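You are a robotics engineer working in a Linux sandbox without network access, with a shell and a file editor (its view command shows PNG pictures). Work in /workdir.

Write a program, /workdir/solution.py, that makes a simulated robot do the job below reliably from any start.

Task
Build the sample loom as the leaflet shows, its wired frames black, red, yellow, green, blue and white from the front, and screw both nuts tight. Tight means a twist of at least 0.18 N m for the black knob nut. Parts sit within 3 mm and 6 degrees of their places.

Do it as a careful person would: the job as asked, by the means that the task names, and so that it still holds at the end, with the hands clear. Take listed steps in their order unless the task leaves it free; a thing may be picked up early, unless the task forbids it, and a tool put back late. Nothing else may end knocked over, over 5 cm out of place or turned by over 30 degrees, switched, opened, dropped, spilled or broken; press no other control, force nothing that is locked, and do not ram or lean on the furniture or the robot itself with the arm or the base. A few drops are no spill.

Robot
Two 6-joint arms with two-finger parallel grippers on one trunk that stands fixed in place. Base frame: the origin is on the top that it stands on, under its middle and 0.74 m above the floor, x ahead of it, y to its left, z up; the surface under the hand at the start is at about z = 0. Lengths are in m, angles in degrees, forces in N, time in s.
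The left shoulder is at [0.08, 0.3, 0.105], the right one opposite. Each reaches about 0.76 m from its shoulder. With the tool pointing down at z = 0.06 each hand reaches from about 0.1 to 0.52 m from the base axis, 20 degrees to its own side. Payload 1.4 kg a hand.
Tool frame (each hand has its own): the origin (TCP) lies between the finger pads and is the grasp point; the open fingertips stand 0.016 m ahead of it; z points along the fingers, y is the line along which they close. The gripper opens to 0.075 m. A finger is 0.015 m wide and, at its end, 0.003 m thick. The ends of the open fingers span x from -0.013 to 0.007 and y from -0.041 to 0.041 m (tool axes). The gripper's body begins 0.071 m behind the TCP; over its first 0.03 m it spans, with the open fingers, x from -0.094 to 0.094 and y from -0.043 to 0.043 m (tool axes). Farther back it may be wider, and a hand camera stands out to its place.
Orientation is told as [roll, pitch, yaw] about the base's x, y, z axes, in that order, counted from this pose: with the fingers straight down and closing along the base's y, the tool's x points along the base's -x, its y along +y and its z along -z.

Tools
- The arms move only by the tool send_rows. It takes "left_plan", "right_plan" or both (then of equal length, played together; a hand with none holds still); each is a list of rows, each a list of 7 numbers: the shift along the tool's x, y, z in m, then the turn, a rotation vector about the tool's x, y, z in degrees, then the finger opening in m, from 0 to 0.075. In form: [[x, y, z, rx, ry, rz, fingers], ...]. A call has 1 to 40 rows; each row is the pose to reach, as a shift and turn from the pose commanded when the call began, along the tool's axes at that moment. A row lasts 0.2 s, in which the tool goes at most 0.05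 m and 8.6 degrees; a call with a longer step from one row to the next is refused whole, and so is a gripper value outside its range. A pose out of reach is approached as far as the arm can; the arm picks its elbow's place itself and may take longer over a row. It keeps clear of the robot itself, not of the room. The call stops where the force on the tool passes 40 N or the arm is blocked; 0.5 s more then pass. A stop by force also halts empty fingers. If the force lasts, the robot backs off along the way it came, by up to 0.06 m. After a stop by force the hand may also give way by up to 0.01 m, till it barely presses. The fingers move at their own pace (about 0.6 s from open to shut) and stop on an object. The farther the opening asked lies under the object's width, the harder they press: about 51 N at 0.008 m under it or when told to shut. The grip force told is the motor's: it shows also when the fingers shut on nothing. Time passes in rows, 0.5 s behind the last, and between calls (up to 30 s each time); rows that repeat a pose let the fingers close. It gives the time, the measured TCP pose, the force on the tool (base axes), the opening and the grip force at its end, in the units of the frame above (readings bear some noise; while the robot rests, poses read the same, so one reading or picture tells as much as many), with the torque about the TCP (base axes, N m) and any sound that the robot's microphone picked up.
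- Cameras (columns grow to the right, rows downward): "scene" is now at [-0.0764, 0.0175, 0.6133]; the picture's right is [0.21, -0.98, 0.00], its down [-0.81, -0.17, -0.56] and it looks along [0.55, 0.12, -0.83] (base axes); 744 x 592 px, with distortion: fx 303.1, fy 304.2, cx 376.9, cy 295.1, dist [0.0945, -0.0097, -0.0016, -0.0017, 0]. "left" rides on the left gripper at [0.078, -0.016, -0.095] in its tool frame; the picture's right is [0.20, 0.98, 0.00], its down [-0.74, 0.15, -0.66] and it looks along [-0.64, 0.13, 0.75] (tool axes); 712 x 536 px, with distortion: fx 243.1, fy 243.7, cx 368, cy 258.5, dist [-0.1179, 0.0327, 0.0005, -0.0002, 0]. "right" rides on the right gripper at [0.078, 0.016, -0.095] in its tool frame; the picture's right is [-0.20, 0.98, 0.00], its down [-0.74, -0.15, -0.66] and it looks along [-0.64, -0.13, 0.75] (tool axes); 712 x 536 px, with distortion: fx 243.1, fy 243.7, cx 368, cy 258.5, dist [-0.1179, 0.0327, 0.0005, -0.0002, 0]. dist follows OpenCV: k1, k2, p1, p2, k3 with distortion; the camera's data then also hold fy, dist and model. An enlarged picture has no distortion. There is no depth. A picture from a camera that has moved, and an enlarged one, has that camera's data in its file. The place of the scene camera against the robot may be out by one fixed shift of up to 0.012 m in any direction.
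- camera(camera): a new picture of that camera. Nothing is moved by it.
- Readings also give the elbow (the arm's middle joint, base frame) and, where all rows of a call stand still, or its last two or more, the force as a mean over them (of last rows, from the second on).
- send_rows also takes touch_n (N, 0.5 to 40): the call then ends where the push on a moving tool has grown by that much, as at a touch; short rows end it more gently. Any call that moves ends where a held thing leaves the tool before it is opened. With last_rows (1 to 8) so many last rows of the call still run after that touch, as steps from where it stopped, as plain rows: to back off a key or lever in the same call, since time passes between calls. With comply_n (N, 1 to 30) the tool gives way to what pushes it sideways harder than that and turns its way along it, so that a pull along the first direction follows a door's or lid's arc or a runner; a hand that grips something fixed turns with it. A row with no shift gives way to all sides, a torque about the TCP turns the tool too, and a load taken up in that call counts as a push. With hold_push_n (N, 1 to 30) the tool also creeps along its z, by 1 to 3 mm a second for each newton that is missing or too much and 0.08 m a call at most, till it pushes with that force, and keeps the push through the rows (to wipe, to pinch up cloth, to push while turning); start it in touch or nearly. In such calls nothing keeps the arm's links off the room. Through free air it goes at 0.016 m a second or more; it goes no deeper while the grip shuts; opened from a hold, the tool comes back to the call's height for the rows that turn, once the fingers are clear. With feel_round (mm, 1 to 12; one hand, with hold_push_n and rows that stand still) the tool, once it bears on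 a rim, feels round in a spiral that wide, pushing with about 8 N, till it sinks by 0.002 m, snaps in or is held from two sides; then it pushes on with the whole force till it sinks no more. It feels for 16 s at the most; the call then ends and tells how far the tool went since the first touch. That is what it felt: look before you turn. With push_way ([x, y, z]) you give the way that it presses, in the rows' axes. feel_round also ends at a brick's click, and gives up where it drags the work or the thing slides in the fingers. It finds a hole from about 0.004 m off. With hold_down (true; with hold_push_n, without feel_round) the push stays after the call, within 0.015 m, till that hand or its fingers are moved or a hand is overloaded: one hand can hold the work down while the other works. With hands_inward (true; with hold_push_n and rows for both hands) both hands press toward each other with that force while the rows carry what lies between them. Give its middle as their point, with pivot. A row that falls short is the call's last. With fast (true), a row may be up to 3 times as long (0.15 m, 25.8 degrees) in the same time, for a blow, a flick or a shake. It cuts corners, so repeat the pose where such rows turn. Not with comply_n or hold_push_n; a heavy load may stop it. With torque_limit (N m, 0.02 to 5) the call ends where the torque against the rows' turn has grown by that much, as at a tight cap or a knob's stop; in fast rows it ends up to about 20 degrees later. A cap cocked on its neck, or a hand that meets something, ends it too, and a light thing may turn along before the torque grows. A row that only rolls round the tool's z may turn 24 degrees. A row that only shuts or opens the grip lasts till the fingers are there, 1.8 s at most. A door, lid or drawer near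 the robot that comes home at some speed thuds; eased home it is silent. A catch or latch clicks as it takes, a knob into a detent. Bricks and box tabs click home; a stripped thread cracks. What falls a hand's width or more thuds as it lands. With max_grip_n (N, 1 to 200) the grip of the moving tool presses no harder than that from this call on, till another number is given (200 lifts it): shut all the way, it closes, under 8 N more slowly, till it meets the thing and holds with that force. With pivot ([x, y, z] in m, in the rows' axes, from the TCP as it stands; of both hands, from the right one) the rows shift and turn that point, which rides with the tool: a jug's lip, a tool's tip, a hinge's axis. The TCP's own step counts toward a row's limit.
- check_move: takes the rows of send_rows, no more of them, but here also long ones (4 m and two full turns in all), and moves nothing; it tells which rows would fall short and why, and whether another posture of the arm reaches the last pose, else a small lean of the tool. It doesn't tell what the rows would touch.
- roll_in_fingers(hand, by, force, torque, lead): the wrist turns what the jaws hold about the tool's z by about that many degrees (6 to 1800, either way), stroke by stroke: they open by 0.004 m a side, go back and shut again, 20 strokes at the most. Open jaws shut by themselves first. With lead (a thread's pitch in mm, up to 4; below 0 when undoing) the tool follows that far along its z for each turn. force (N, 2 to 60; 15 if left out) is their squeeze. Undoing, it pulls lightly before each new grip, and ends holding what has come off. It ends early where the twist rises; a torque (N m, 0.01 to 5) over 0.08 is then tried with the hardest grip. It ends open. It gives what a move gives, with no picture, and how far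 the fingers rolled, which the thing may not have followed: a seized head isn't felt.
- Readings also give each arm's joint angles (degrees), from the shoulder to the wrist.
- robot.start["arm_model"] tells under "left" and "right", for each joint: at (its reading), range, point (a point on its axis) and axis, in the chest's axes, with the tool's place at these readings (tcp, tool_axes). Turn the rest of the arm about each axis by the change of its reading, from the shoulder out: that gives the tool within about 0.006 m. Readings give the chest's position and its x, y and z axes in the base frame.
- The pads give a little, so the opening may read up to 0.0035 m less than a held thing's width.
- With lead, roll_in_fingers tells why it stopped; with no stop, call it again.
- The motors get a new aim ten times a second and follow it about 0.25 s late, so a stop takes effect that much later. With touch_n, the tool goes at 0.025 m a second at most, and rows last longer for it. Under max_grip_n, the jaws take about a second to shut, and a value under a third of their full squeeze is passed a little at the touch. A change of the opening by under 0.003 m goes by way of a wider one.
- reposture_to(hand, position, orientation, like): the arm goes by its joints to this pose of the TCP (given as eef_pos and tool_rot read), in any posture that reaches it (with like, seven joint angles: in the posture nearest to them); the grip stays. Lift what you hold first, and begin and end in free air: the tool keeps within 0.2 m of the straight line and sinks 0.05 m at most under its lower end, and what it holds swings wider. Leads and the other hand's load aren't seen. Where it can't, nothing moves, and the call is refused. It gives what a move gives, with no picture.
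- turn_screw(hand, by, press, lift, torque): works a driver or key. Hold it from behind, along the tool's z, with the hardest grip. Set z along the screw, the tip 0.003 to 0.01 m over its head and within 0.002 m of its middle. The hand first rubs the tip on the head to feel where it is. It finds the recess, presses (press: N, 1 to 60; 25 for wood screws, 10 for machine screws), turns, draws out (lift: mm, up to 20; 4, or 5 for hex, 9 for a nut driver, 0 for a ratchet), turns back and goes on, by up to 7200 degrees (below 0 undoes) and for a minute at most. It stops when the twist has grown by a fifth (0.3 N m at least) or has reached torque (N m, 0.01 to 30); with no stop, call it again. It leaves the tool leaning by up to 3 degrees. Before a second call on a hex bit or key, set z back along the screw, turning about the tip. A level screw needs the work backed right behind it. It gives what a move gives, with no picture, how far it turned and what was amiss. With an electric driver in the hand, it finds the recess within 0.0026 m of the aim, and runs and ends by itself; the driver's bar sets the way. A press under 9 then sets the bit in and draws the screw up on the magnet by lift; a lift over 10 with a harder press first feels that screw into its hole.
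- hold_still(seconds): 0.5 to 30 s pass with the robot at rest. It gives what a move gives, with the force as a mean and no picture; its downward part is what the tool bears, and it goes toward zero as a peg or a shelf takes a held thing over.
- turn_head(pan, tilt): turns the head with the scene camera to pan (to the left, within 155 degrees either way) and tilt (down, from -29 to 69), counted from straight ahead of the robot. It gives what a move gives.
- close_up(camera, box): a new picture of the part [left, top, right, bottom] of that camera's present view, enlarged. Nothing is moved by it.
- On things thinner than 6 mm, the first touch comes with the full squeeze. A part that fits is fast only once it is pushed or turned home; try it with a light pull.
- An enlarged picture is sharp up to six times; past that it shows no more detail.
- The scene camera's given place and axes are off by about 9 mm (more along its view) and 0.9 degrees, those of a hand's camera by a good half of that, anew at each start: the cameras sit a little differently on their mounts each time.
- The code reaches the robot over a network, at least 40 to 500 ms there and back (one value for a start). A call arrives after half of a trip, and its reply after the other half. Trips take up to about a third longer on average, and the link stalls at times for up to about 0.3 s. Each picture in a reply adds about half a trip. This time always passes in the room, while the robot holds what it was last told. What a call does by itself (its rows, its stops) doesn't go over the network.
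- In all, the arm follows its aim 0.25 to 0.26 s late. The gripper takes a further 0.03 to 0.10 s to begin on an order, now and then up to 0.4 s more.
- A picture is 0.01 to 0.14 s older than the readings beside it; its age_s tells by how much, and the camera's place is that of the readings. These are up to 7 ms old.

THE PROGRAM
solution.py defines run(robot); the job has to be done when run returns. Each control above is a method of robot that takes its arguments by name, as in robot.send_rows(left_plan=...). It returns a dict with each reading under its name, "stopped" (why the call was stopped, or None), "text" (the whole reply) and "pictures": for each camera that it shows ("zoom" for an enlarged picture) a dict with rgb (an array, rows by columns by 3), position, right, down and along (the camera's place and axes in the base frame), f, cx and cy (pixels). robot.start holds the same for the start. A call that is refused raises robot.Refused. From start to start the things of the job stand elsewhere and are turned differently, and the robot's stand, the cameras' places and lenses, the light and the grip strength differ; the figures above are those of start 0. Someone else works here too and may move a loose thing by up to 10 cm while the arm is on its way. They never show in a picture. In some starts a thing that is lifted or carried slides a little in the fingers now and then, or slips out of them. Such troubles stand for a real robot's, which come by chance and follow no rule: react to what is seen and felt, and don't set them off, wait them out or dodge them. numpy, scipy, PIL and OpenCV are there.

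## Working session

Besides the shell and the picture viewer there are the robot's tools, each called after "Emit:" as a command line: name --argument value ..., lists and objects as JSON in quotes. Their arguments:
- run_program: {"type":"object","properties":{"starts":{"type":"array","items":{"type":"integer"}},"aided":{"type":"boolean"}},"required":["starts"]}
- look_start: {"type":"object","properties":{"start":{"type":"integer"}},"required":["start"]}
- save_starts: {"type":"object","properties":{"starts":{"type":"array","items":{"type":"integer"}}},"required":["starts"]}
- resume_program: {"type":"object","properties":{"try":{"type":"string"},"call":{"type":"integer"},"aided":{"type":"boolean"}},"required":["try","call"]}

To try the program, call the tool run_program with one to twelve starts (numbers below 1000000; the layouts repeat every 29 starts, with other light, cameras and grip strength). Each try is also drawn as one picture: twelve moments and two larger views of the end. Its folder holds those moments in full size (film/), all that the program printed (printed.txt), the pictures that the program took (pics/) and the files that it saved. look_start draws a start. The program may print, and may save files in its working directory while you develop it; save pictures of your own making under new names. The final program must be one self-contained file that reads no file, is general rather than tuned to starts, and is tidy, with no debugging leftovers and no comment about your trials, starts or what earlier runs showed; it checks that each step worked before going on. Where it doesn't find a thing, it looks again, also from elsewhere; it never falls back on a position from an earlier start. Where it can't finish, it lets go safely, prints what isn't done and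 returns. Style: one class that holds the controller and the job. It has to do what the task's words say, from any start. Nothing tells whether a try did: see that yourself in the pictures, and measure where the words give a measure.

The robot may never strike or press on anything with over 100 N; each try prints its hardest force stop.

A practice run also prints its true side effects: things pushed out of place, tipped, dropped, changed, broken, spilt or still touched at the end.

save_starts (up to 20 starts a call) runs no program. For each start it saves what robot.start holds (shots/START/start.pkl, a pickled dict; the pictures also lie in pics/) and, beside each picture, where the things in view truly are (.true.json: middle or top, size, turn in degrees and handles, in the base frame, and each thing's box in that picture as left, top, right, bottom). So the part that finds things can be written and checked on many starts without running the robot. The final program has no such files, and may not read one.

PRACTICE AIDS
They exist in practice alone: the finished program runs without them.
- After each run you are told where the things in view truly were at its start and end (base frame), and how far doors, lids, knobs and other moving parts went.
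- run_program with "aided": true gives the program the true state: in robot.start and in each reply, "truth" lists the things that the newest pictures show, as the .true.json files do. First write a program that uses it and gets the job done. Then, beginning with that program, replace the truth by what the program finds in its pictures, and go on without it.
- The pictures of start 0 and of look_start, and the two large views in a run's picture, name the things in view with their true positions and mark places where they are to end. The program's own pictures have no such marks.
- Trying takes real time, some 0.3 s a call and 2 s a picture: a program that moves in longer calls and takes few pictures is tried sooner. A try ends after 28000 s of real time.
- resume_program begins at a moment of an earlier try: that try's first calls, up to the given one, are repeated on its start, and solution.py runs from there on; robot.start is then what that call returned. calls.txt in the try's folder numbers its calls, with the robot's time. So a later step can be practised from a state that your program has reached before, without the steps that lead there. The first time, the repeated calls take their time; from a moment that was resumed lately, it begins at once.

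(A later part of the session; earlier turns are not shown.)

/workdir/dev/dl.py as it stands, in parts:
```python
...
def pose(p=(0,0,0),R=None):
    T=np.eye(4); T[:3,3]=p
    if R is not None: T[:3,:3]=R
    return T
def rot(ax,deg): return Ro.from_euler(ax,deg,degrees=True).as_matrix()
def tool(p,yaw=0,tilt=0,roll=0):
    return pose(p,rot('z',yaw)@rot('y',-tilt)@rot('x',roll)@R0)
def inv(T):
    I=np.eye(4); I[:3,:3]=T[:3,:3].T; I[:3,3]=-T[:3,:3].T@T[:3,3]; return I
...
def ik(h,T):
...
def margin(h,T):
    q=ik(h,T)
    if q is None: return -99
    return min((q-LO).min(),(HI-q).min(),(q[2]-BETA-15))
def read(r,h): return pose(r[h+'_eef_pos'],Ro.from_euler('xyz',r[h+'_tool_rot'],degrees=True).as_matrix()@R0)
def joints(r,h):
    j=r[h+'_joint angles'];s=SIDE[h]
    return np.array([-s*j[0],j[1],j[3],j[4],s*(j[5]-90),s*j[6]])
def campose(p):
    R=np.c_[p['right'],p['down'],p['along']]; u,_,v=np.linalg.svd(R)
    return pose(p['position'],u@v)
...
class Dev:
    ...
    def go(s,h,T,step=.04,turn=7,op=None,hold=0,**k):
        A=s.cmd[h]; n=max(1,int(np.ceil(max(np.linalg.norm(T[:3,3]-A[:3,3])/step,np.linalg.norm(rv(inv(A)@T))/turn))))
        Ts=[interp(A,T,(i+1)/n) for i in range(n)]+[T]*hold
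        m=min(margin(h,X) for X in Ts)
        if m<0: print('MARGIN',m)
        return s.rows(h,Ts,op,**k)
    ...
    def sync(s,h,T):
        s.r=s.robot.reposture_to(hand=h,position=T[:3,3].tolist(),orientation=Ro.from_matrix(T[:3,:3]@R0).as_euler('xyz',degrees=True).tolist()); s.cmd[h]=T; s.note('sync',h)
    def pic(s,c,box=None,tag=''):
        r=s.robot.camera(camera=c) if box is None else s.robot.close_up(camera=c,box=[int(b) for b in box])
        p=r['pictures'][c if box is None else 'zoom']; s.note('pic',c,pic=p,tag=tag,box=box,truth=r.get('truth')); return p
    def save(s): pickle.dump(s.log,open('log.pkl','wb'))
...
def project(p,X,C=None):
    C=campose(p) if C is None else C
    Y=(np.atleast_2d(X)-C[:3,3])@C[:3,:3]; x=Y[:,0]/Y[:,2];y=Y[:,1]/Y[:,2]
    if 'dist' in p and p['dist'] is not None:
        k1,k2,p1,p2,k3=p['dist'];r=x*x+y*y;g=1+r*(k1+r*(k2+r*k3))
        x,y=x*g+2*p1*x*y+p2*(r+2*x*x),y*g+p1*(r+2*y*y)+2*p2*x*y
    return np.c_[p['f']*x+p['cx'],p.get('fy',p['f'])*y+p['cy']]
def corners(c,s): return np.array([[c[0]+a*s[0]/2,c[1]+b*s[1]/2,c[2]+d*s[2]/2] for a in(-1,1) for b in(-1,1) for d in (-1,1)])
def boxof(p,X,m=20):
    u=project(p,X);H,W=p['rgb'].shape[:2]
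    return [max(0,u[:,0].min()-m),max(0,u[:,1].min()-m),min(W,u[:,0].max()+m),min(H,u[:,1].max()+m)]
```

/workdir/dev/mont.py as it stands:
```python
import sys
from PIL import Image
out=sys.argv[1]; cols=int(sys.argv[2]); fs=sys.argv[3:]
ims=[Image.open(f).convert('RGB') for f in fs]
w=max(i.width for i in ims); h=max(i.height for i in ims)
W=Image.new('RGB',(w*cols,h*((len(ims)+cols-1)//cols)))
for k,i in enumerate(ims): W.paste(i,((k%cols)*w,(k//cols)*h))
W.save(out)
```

View /workdir/dev/a.png

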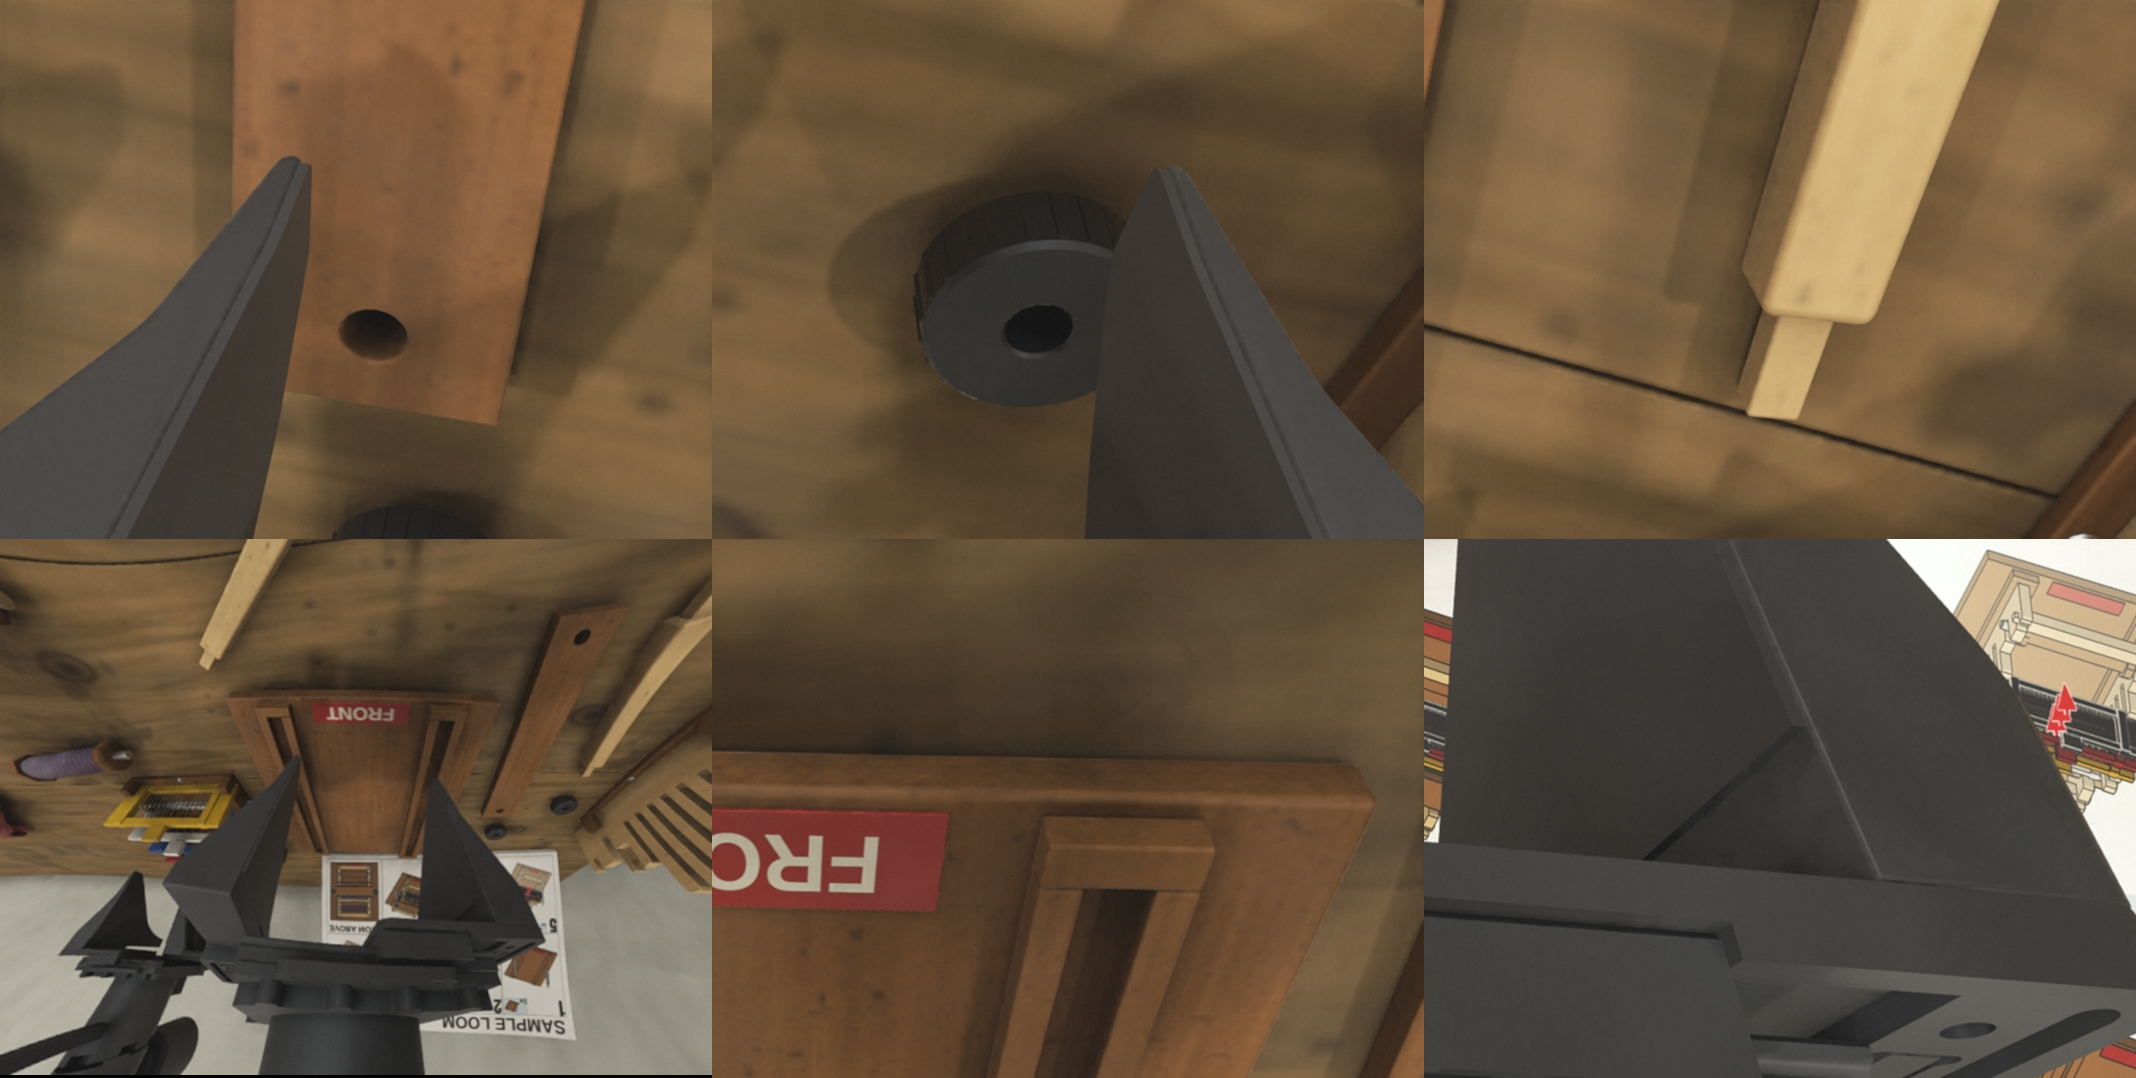

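View /workdir/dev/b.png

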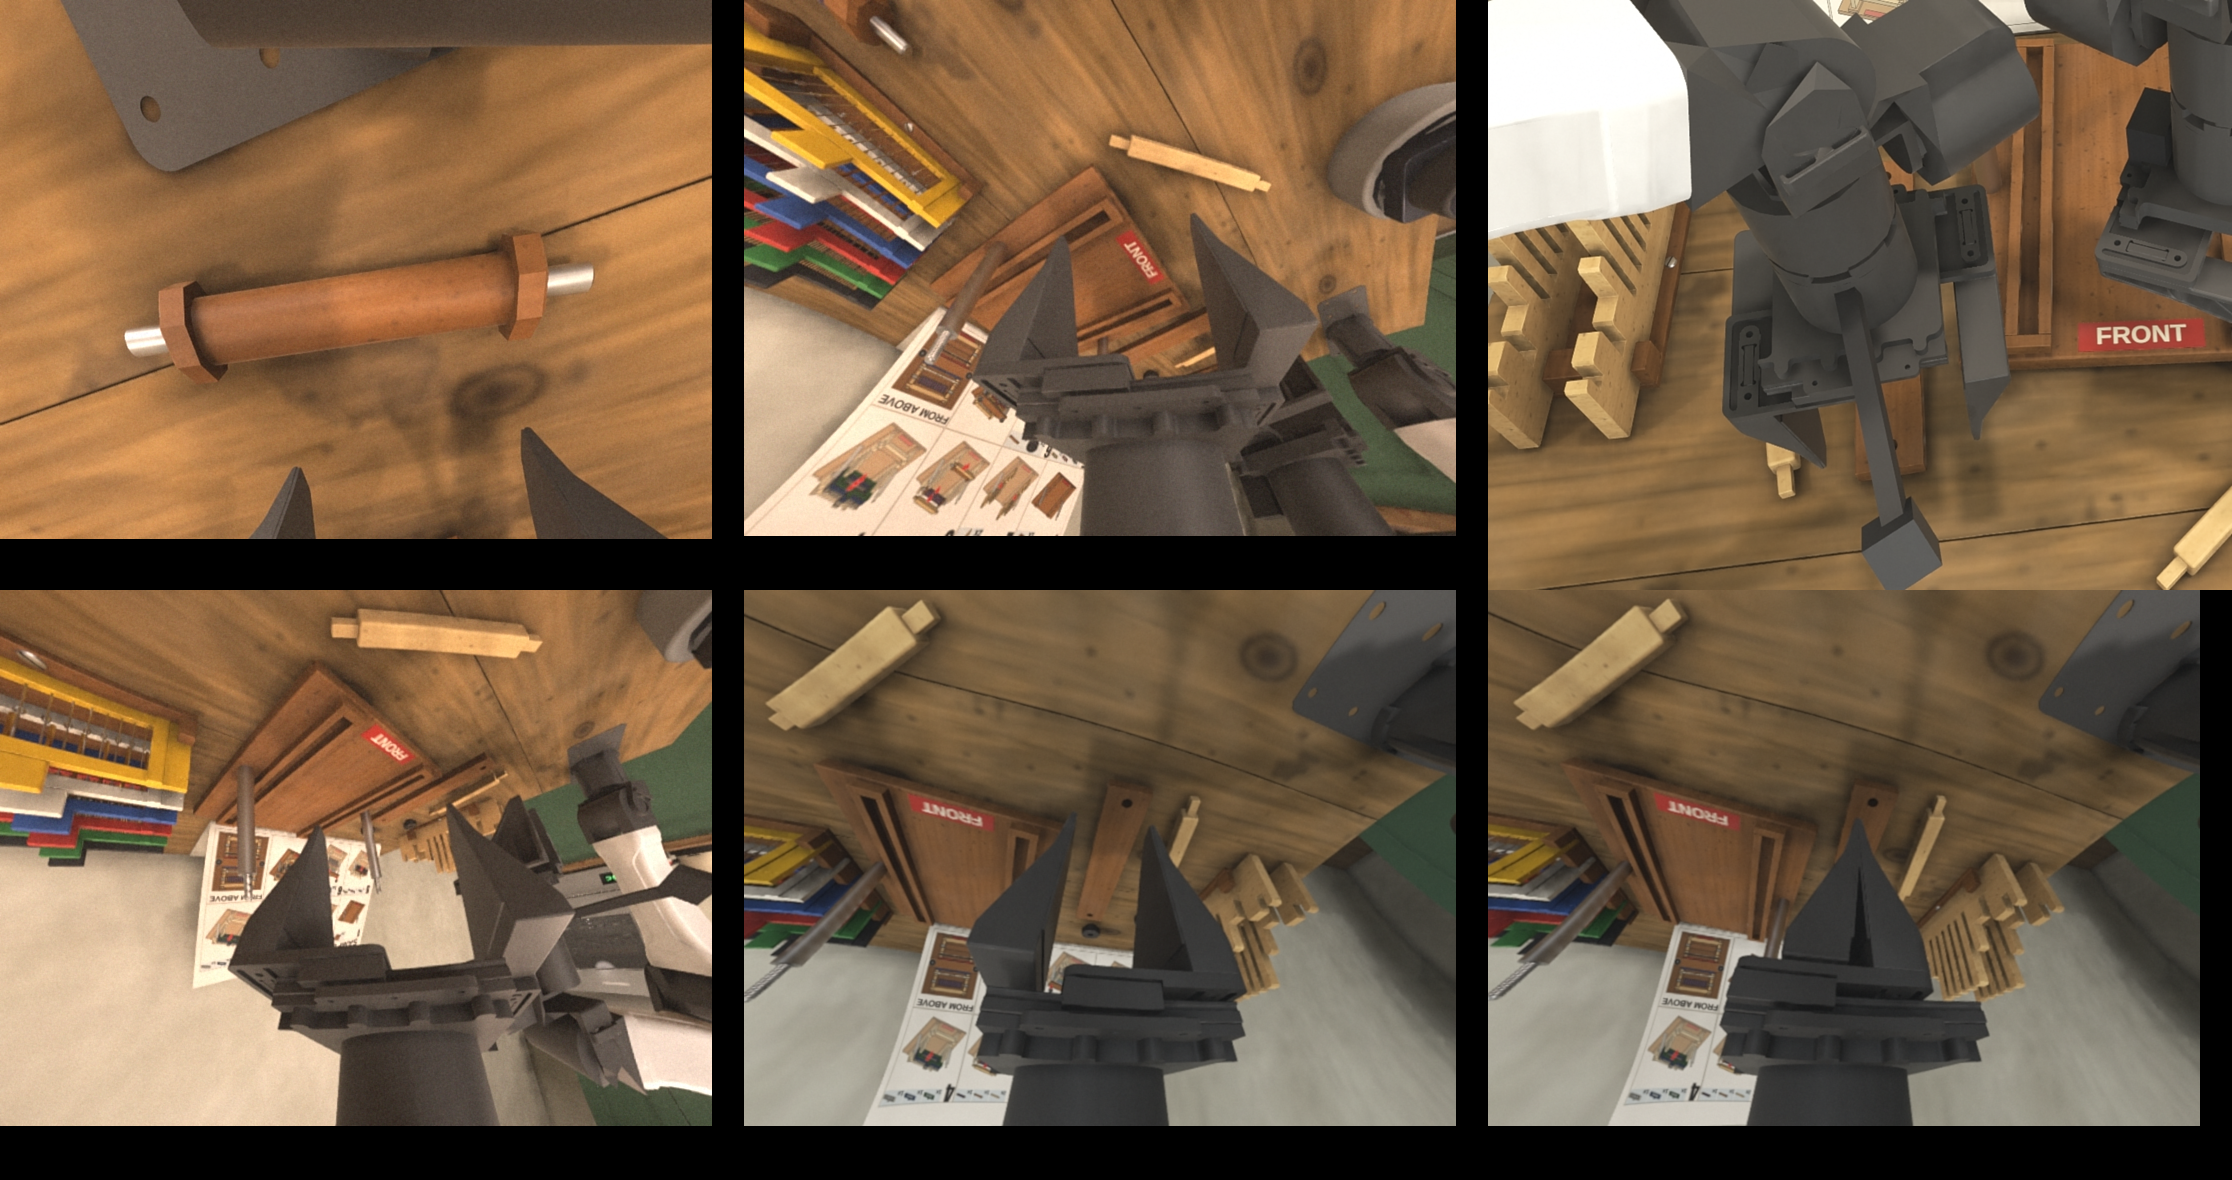

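```bash
cd /workdir; cat > dev/m1.py <<'E'
import sys; sys.path.insert(0,'dev')
from dl import *
import json
from PIL import Image
from scipy.optimize import least_squares
def load(f):
    p=json.load(open(f+'.json')); p['rgb']=np.array(Image.open(f+'.png').convert('RGB')); return p
def unproj(p,C,uv,ax,val):
    d=C[:3,:3]@np.array([(uv[0]-p['cx'])/p['f'],(uv[1]-p['cy'])/p['f'],1]); return C[:3,3]+d*(val-C[ax,3])/d[ax]
def pnp(p,C0,X,U):
    f=lambda v:C0@pose(v[:3],Ro.from_rotvec(v[3:]).as_matrix())
    s=least_squares(lambda v:np.r_[(project(p,X,f(v))-U).ravel(),v[:3]/.01,v[3:]/.05],np.zeros(6)); print(s.x,s.fun[:-6].round(1)); return f(s.x)
def rect(p,C,o,a,b,wa,wb,res,out):
    A,B=np.meshgrid(np.arange(0,wa,res),np.arange(0,wb,res))
    X=np.array(o)+A[...,None]*np.array(a)+B[...,None]*np.array(b)
    u=project(p,X.reshape(-1,3),C).reshape(*A.shape,2).astype('f4')
    im=cv2.remap(p['rgb'],u[...,0],u[...,1],cv2.INTER_CUBIC)
    for k in np.arange(0,wa,.01): im[:12,int(round(k/res))]=(0,255,255); cv2.putText(im,f'{(np.dot(o,a)+k)*1000:.0f}',(int(k/res),24),0,.35,(0,255,255))
    for k in np.arange(0,wb,.01): im[int(round(k/res)),:12]=(0,255,255); cv2.putText(im,f'{-(np.dot(o,b)+k)*1000:.0f}',(14,int(k/res)+4),0,.35,(0,255,255))
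    Image.fromarray(im).save(out)
if __name__=='__main__':
    p=load('runs/003_start3/pics/006_zoom')
    C=inv(pose((.38,-.057,0),rot('z',-4)))@campose(p)
    t=.012
    C=pnp(p,C,np.array([[-.137,.115,t],[-.137,-.115,t],[.137,.115,t],[.137,-.115,t]]),np.array([[97,555],[642,537],[131,85],[561,71]]))
    for n,uv,ax,v in [('foot',(100,573),0,-.137),('tipL',(106,84),2,.155),('tipR',(604,68),2,.155),('shL',(112,124),0,0),('shR',(599,107),0,0),('footL',(139,292),2,t),('footR',(573,277),2,t),
        ('gr out fl',(166,533),2,.02),('gr out fl foot',(167,546),2,t),('gr in fl',(234,531),2,.02),('hole fl',(185,515),2,.02),('hole fr',(215,514),2,.02),('hole bl',(199,85),2,.02),('hole br',(222,85),2,.02),('out bl',(184,73),2,.02),
        ('R hole fl',(523,502),2,.02),('R hole fr',(553,501),2,.02),('label fl',(277,541),2,t),('label br',(463,491),2,t)]:
        print(n,unproj(p,C,uv,ax,v))
    # side frame
    p=load('runs/003_start3/pics/007_zoom')
    p0=load('runs/003_start3/pics/006_zoom')
    Cw=pose((.38,-.057,0),rot('z',-4))@C
    print(Cw[:3,3]-campose(p)[:3,3])
    Cs=inv(pose((.355,.272,.006)))@Cw
    rect(p,Cs,(-.14,-.006,.13),(1,0,0),(0,0,-1),.28,.14,.0002,'dev/a.png')
E
python3 dev/m1.py
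```

```text
[-0.0041 -0.0002  0.0227 -0.0072 -0.0078 -0.0094] [ 0.   1.  -0.5 -1.1  0.2 -0.7  0.4  0.8]
foot [-0.137   0.1158 -0.0039]
tipL [-0.0008  0.1017  0.155 ]
tipR [ 0.     -0.1006  0.155 ]
shL [0.     0.1024 0.1302]
shR [ 0.     -0.1014  0.1318]
footL [-0.0002  0.1041  0.012 ]
footR [ 0.0003 -0.1036  0.012 ]
gr out fl [-0.1317  0.0855  0.02  ]
gr out fl foot [-0.1336  0.0858  0.012 ]
gr in fl [-0.1319  0.0571  0.02  ]
hole fl [-0.1236  0.0778  0.02  ]
hole fr [-0.1237  0.0652  0.02  ]
hole bl [0.1273 0.0781 0.02  ]
hole br [0.1268 0.066  0.02  ]
out bl [0.1364 0.0862 0.02  ]
R hole fl [-0.1232 -0.0654  0.02  ]
R hole fr [-0.1233 -0.0782  0.02  ]
label fl [-0.1331  0.0394  0.012 ]
label br [-0.1126 -0.0412  0.012 ]
[ 0.0149  0.0023 -0.0174]Traceback (most recent call last):
  File "/workdir/dev/m1.py", line 36, in <module>
    rect(p,Cs,(-.14,-.006,.13),(1,0,0),(0,0,-1),.28,.14,.0002,'dev/a.png')
    ~~~~^^^^^^^^^^^^^^^^^^^^^^^^^^^^^^^^^^^^^^^^^^^^^^^^^^^^^^^^^^^^^^^^^^
  File "/workdir/dev/m1.py", line 18, in rect
    for k in np.arange(0,wa,.01): im[:12,int(round(k/res))]=(0,255,255); cv2.putText(im,f'{(np.dot(o,a)+k)*1000:.0f}',(int(k/res),24),0,.35,(0,255,255))
                                  ~~^^^^^^^^^^^^^^^^^^^^^^^
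IndexError: index 1400 is out of bounds for axis 1 with size 1400
```

View /workdir/dev/a.png

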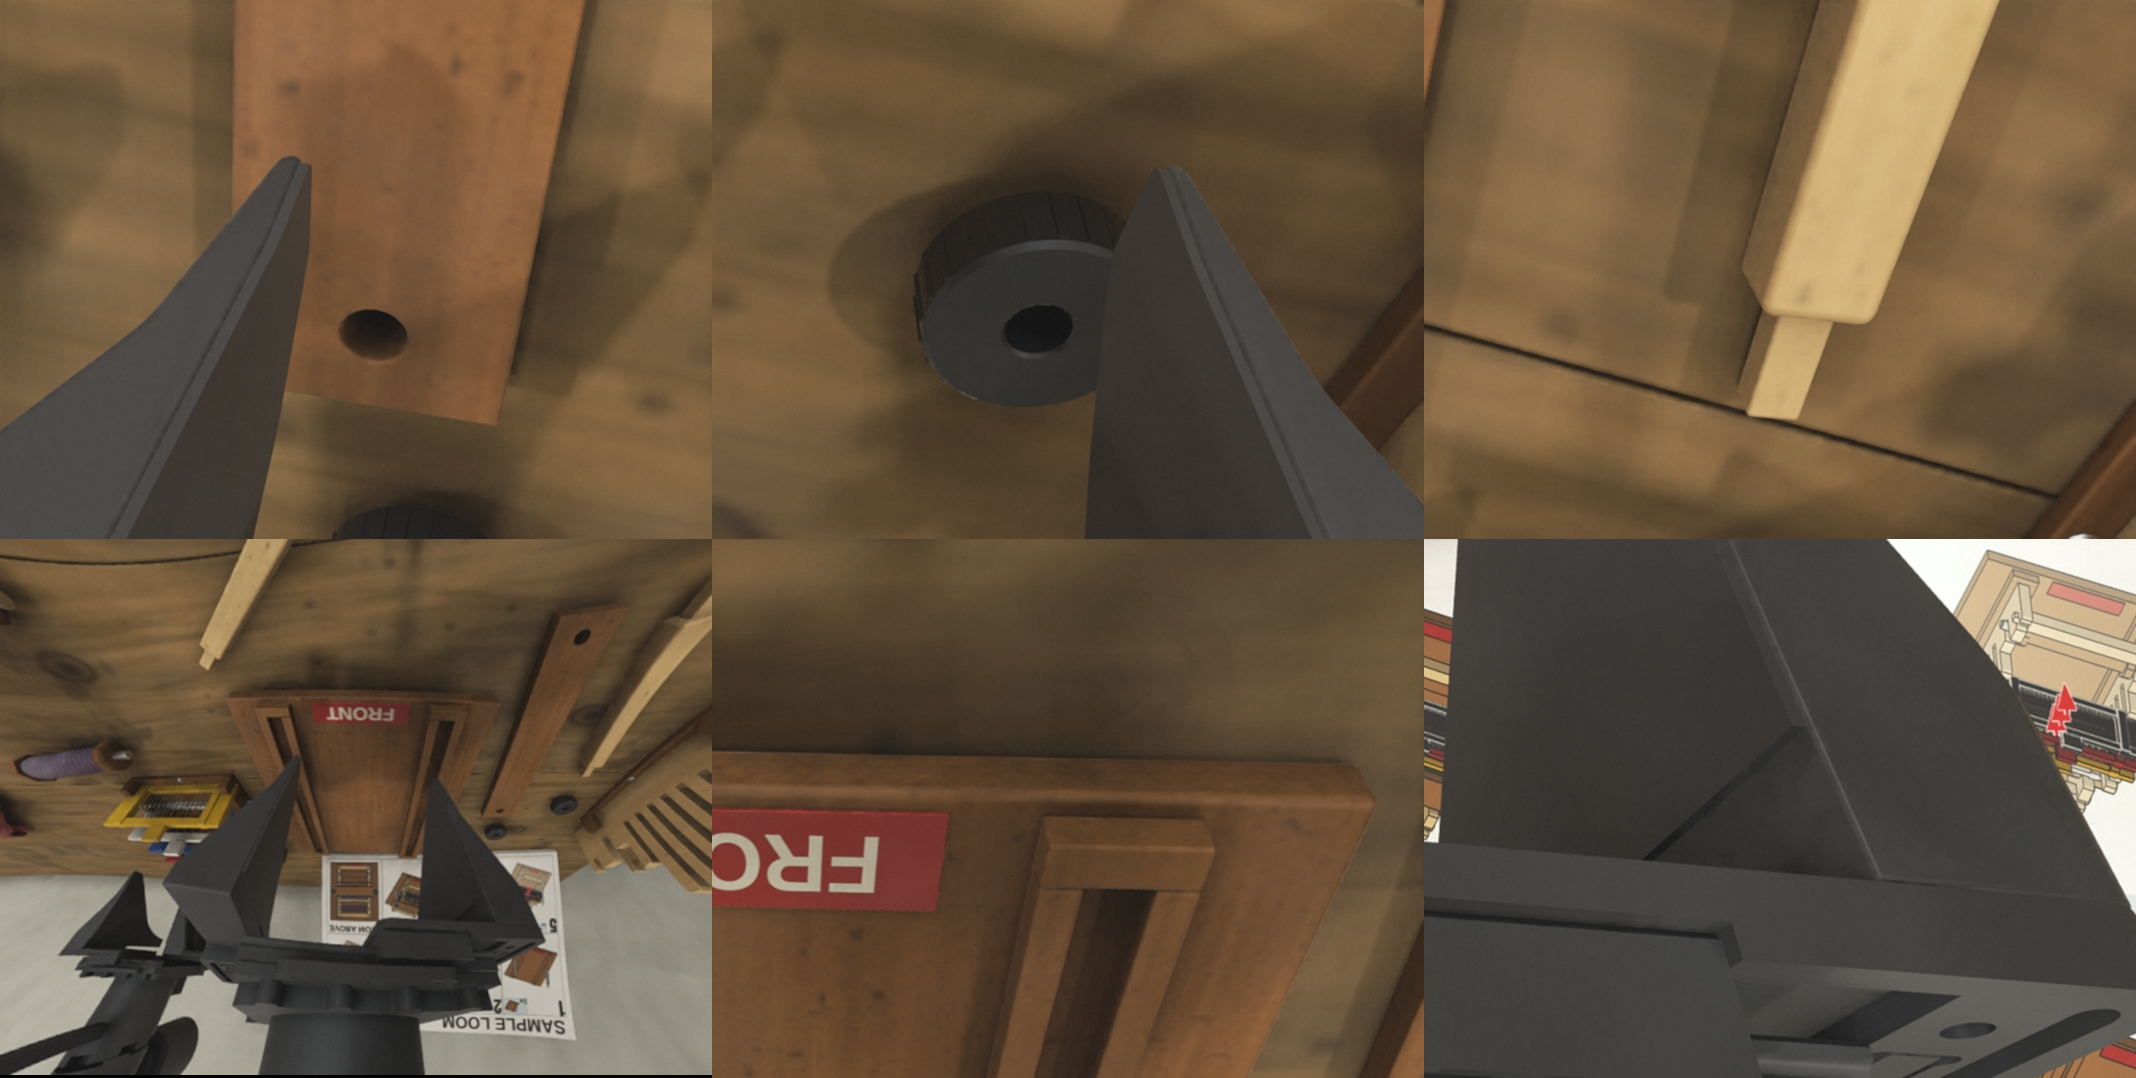

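```bash
cd /workdir; sed -i 's/np.arange(0,wa,.01)/np.arange(0,wa-.001,.01)/; s/np.arange(0,wb,.01)/np.arange(0,wb-.001,.01)/' dev/m1.py
cat > solution.py <<'E'
import sys; sys.path.insert(0,'/workdir/dev')
from dl import *
def run(robot):
    d=Dev(robot)
    try:
        L,R='left','right'
        def look(h,T,boxes,tag):
            d.go(h,T,hold=2); p=d.pic(h,tag=tag)
            for c,s in boxes: d.pic(h,boxof(p,corners(c,s)),tag)
        d.go(L,tool((.37,.295,.19),0,15))
        d.go(L,tool((.33,.17,.19),0,15),op=0)
        side=((.355,.272,.064),(.248,.012,.115))
        look(L,tool((.35,.19,.15),75,25),[side],'side')
        look(L,tool((.30,.19,.16),65,25),[side],'side')
        look(L,tool((.40,.20,.15),85,10),[side],'side')
        d.go(L,tool((.33,.2,.19),0,15))
        # gripper seen from the scene camera
        d.go(L,tool((.22,.2,.17),0,15),op=.075)
        d.go(R,tool((.33,-.3,.2),0,20))
        for T,op in ((tool((.26,.07,.10),-90,0,0),.075),(tool((.26,.10,.14),-90,0,35),.075),(tool((.26,.10,.14),-90,0,35),0.),(tool((.28,.13,.2),-20,45,0),.075)):
            print(margin(L,T))
            d.go(L,T,op=op,hold=3); p=d.pic('scene',tag='grip')
            d.pic('scene',boxof(p,(T@np.c_[corners((0,0,-.06),(.2,.12,.16)),np.ones(8)].T).T[:,:3],0),'grip')
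        # gripper seen from the other hand
        d.go(L,tool((.2,.12,.14),0,0),op=.075)
        d.go(R,tool((.22,-.2,.2),20,20),op=0)
        d.go(R,tool((.22,-.10,.24),55,30),hold=2)
        d.pic(R,tag='grip2')
        d.go(R,tool((.22,-.25,.2),0,20))
        # friction steps
        T0=tool((.3,.16,.13),-10,15); d.sync(L,T0)
        for ax in range(3):
            for s in (1,2,3,4,5,6,4,2,0,-1,-2,-3,-4,-5,-6,0):
                T=T0.copy(); T[ax,3]+=s*.001; d.go(L,T)
                X=read(d.r,L); print(ax,s,((X[:3,3]-T0[:3,3])*1000).round(1),(joints(d.r,L)-ik(L,T)).round(1),d.r['left_wrist_force'])
    finally: d.save()
E
```

```text
(no output)
```

Emit:
run_program --starts '[3]'

```text
start 3: the program ran to its end; ended at 80 s after 80 calls; force stops 0; side effects: none; picture: runs/007_start3/film.png
truly, at the start (base frame, m): loom base middle [0.38, -0.057, 0.078], turned -94.0 degrees; loom side frame middle [0.355, 0.324, 0.064], turned -90.0 degrees; loom side frame middle [0.355, 0.272, 0.064], turned -90.0 degrees; red heddle shaft middle [0.457, -0.292, 0.047], turned -90.0 degrees; yellow heddle shaft middle [0.352, -0.292, 0.047], turned -90.0 degrees; green heddle shaft middle [0.492, -0.292, 0.047], turned -90.0 degrees; blue heddle shaft middle [0.422, -0.292, 0.047], turned -90.0 degrees; black reed middle [0.527, -0.292, 0.047], turned -90.0 degrees; white raddle middle [0.387, -0.292, 0.047], turned -90.0 degrees; purple warp beam middle [0.296, -0.394, 0.016], turned 97.0 degrees; bare cloth beam middle [0.15, -0.349, 0.016], turned 80.0 degrees; cross bar middle [0.159, -0.104, 0.008], turned -52.0 degrees; cross bar middle [0.263, 0.182, 0.008], turned 10.0 degrees; top rail middle [0.305, 0.114, 0.006], turned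 3.0 degrees; black knob nut middle [0.399, 0.202, 0.008], turned -108.0 degrees; black knob nut middle [0.462, 0.132, 0.008], turned -78.0 degrees
truly, at the end (base frame, m): loom base middle [0.38, -0.057, 0.078], turned -94.0 degrees; loom side frame middle [0.355, 0.324, 0.064], turned -90.0 degrees; loom side frame middle [0.355, 0.272, 0.064], turned -90.0 degrees; red heddle shaft middle [0.457, -0.292, 0.047], turned -90.0 degrees; yellow heddle shaft middle [0.352, -0.292, 0.047], turned -90.0 degrees; green heddle shaft middle [0.492, -0.292, 0.047], turned -90.0 degrees; blue heddle shaft middle [0.422, -0.292, 0.047], turned -90.0 degrees; black reed middle [0.527, -0.292, 0.047], turned -90.0 degrees; white raddle middle [0.387, -0.292, 0.047], turned -90.0 degrees; purple warp beam middle [0.296, -0.394, 0.016], turned 97.0 degrees; bare cloth beam middle [0.15, -0.349, 0.016], turned 80.0 degrees; cross bar middle [0.159, -0.104, 0.008], turned -52.0 degrees; cross bar middle [0.263, 0.182, 0.008], turned 10.0 degrees; top rail middle [0.305, 0.114, 0.006], turned 3.0 degrees; black knob nut middle [0.399, 0.202, 0.008], turned -108.0 degrees; black knob nut middle [0.462, 0.132, 0.008], turned -78.0 degrees
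0.6] [1.1, -0.9, 0.6]
0 -5 [-2.7 -0.6 -0.5] [ 0.4  0.7 -0.6  0.  -0.6 -0.5] [0.3, -0.8, 0.3]
0 -6 [-4.2 -0.9 -0.8] [ 0.3  0.6 -0.4 -0.  -0.5 -0.4] [1.1, 0.7, 0.2]
0 0 [-3.2  0.1 -1.1] [-0.  -0.3  0.5  0.1 -0.4  0.1] [-2.2, -0.1, -0.6]
1 1 [-2.7  0.8 -0.9] [-0.1 -0.2  0.4  0.1 -0.3  0.3] [-1.4, 0.5, -1.1]
1 2 [-2.5  1.3 -1. ] [-0.2 -0.1  0.3  0.1 -0.3  0.4] [-0.9, 0.6, -0.1]
1 3 [-2.   1.9 -1. ] [-0.1  0.   0.2  0.1 -0.3  0.5] [-0.1, 0.0, -0.4]
1 4 [-1.4  2.8 -0.9] [-0.2  0.   0.1  0.1 -0.3  0.4] [-0.4, -0.4, 0.6]
1 5 [-0.9  4.1 -1. ] [-0.1  0.2 -0.   0.2 -0.2  0.3] [0.1, -0.5, -0.2]
1 6 [-0.4  5.2 -0.8] [-0.1  0.3 -0.1  0.2 -0.2  0.3] [0.8, -0.6, 0.4]
1 4 [-0.6  4.4 -0.8] [ 0.1  0.1  0.1  0.  -0.2  0. ] [0.9, 0.0, 0.5]
1 2 [-0.9  3.9 -0.8] [ 0.3 -0.1  0.3  0.  -0.3 -0.3] [0.8, -0.4, 1.0]
1 0 [-2.  2. -1.] [ 0.3 -0.3  0.5  0.  -0.4 -0.4] [-0.1, 1.2, -0.7]
1 -1 [-2.2  0.9 -0.8] [ 0.3 -0.4  0.6 -0.  -0.4 -0.4] [0.5, -0.3, -0.5]
1 -2 [-2.4 -0.1 -1.3] [ 0.3 -0.4  0.6 -0.  -0.4 -0.4] [-0.4, 0.7, -1.3]
1 -3 [-2.1 -1.7 -0.7] [ 0.2 -0.4  0.5  0.1 -0.5 -0.4] [-1.0, 0.7, 0.0]
1 -4 [-2.1 -3.5 -0.6] [ 0.1 -0.3  0.4 -0.  -0.5 -0.2] [-0.1, 1.5, -0.6]
1 -5 [-2.1 -3.5 -0.6] [ 0.3 -0.4  0.6 -0.  -0.6 -0.4] [-1.0, 0.6, -0.5]
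1 -6 [-2.5 -5.4 -0.3] [ 0.1 -0.5  0.5  0.  -0.5 -0.2] [-1.4, 2.2, -1.7]
1 0 [-0.3 -1.4 -0.3] [-0.   0.2 -0.1  0.  -0.3  0.3] [-0.4, -0.8, 0.2]
2 1 [-0.4 -1.4 -0.2] [-0.1  0.2  0.1 -0.1 -0.3  0.3] [-0.8, 0.4, -0.4]
2 2 [-0.8 -1.1 -0.1] [-0.1  0.2  0.3 -0.2 -0.3  0.3] [0.2, -1.4, 0.1]
2 3 [-1.1 -1.   0.1] [-0.1  0.2  0.4 -0.3 -0.3  0.3] [0.3, 0.3, -1.1]
2 4 [-0.6 -0.9  2. ] [-0.   0.2  0.2 -0.2 -0.3  0.3] [-0.3, 0.4, -0.9]
2 5 [-0.9 -0.8  2.5] [-0.   0.2  0.4 -0.2 -0.3  0.3] [-0.6, -0.3, -1.5]
2 6 [-0.2 -1.4  3.9] [-0.1  0.2  0.3 -0.4 -0.3  0.3] [-1.8, 0.6, 0.2]
2 4 [-1.1 -1.6  4.1] [-0.2  0.2 -0.2  0.2 -0.3  0.3] [0.0, 0.6, 0.7]
2 2 [-0.4 -1.4  3.9] [-0.1  0.2 -0.6  0.6 -0.3  0.3] [0.3, -0.5, 1.4]
2 0 [-0.5 -1.4  2.2] [-0.1  0.2 -0.7  0.6 -0.3  0.3] [0.8, -1.5, 1.7]
2 -1 [-0.4 -1.2  1.1] [-0.1  0.2 -0.7  0.7 -0.3  0.3] [0.6, 0.1, 0.1]
2 -2 [-0.5 -1.2 -0.1] [-0.1  0.2 -0.7  0.7 -0.3  0.3] [0.4, -1.5, 0.7]
2 -3 [-1.  -1.  -1.3] [-0.1  0.2 -0.6  0.7 -0.3  0.3] [0.3, -0.4, 1.6]
2 -4 [-0.1 -1.3 -2.2] [-0.   0.2 -0.6  0.5 -0.3  0.3] [0.7, -0.7, -0.1]
2 -5 [-0.1 -1.3 -2.2] [-0.   0.2 -0.8  0.7 -0.3  0.3] [0.5, -0.6, 0.5]
2 -6 [-0.3 -1.3 -3.9] [-0.1  0.2 -0.7  0.6 -0.3  0.3] [0.6, -0.5, 1.1]
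2 0 [-0.8 -0.5 -4. ] [-0.   0.2  0.7 -0.6 -0.3  0.2] [-0.4, -0.7, -0.6]
```

```bash
cd /workdir; d=$(ls -d runs/* | tail -1); head -20 $d/printed.txt; ls $d/pics/*.png | tr '\n' ' ' | sed "s#$d/pics/##g"
```

```text
MARGIN -0.044572006082105986
16.27503407819607
31.77785993234133
31.77785993234133
39.67676319512569
0 1 [-0.1 -1.4  3.6] [-0.  -0.4 -0.4  0.4 -0.6  0.2] [-0.4, 0.0, 0.1]
0 2 [-0.2 -1.2  3.1] [-0.1 -0.5 -0.2  0.4 -0.5  0.2] [1.3, 0.0, 0.1]
0 3 [ 0.9 -0.9  2.6] [-0.1 -0.6 -0.1  0.4 -0.5  0.3] [0.2, -0.2, 0.6]
0 4 [ 1.3 -0.7  1.9] [-0.  -0.5  0.1  0.3 -0.5  0.3] [-0.9, -1.2, 0.2]
0 5 [ 1.9 -0.1  0.4] [-0.1 -0.4  0.3  0.3 -0.4  0.3] [-1.3, 0.7, -0.7]
0 6 [ 2.9  0.4 -0.4] [-0.  -0.4  0.5  0.2 -0.4  0.2] [-0.5, -0.4, -1.5]
0 4 [ 2.9  0.4 -0.4] [ 0.2 -0.   0.1  0.2 -0.5  0. ] [0.2, 0.3, -0.2]
0 2 [ 2.5 -0.1 -0.4] [ 0.3  0.3 -0.2  0.1 -0.5 -0.2] [0.6, -0.3, -0.3]
0 0 [ 2.3 -0.6 -0.4] [ 0.4  0.7 -0.6  0.1 -0.6 -0.4] [0.9, -0.2, 0.8]
0 -1 [ 2.  -0.6  0.3] [ 0.4  0.7 -0.8  0.1 -0.5 -0.4] [2.0, -1.2, 1.3]
0 -2 [ 0.7 -1.  -0.1] [ 0.3  0.8 -0.6  0.1 -0.5 -0.4] [2.1, -0.4, 0.7]
0 -3 [-1.5  0.1 -0.7] [ 0.4  0.6 -0.3  0.  -0.5 -0.5] [1.5, -0.9, -0.1]
0 -4 [-2.2 -0.1 -0.5] [ 0.5  0.5 -0.4  0.  -0.6 -0.6] [1.1, -0.9, 0.6]
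0 -5 [-2.7 -0.6 -0.5] [ 0.4  0.7 -0.6  0.  -0.6 -0.5] [0.3, -0.8, 0.3]
0 -6 [-4.2 -0.9 -0.8] [ 0.3  0.6 -0.4 -0.  -0.5 -0.4] [1.1, 0.7, 0.2]
000_left.png 000_right.png 000_scene.png 005_left.png 006_zoom.png 008_left.png 009_zoom.png 011_left.png 012_zoom.png 019_scene.png 020_zoom.png 022_scene.png 023_zoom.png 025_scene.png 026_zoom.png 028_scene.png 029_zoom.png 034_right.png 
```

```bash
cd /workdir; P=runs/007_start3/pics; python3 dev/mont.py dev/a.png 3 $P/006_zoom.png $P/009_zoom.png $P/012_zoom.png $P/020_zoom.png $P/023_zoom.png $P/026_zoom.png $P/029_zoom.png $P/034_right.png $P/028_scene.png
```

```text
(no output)
```

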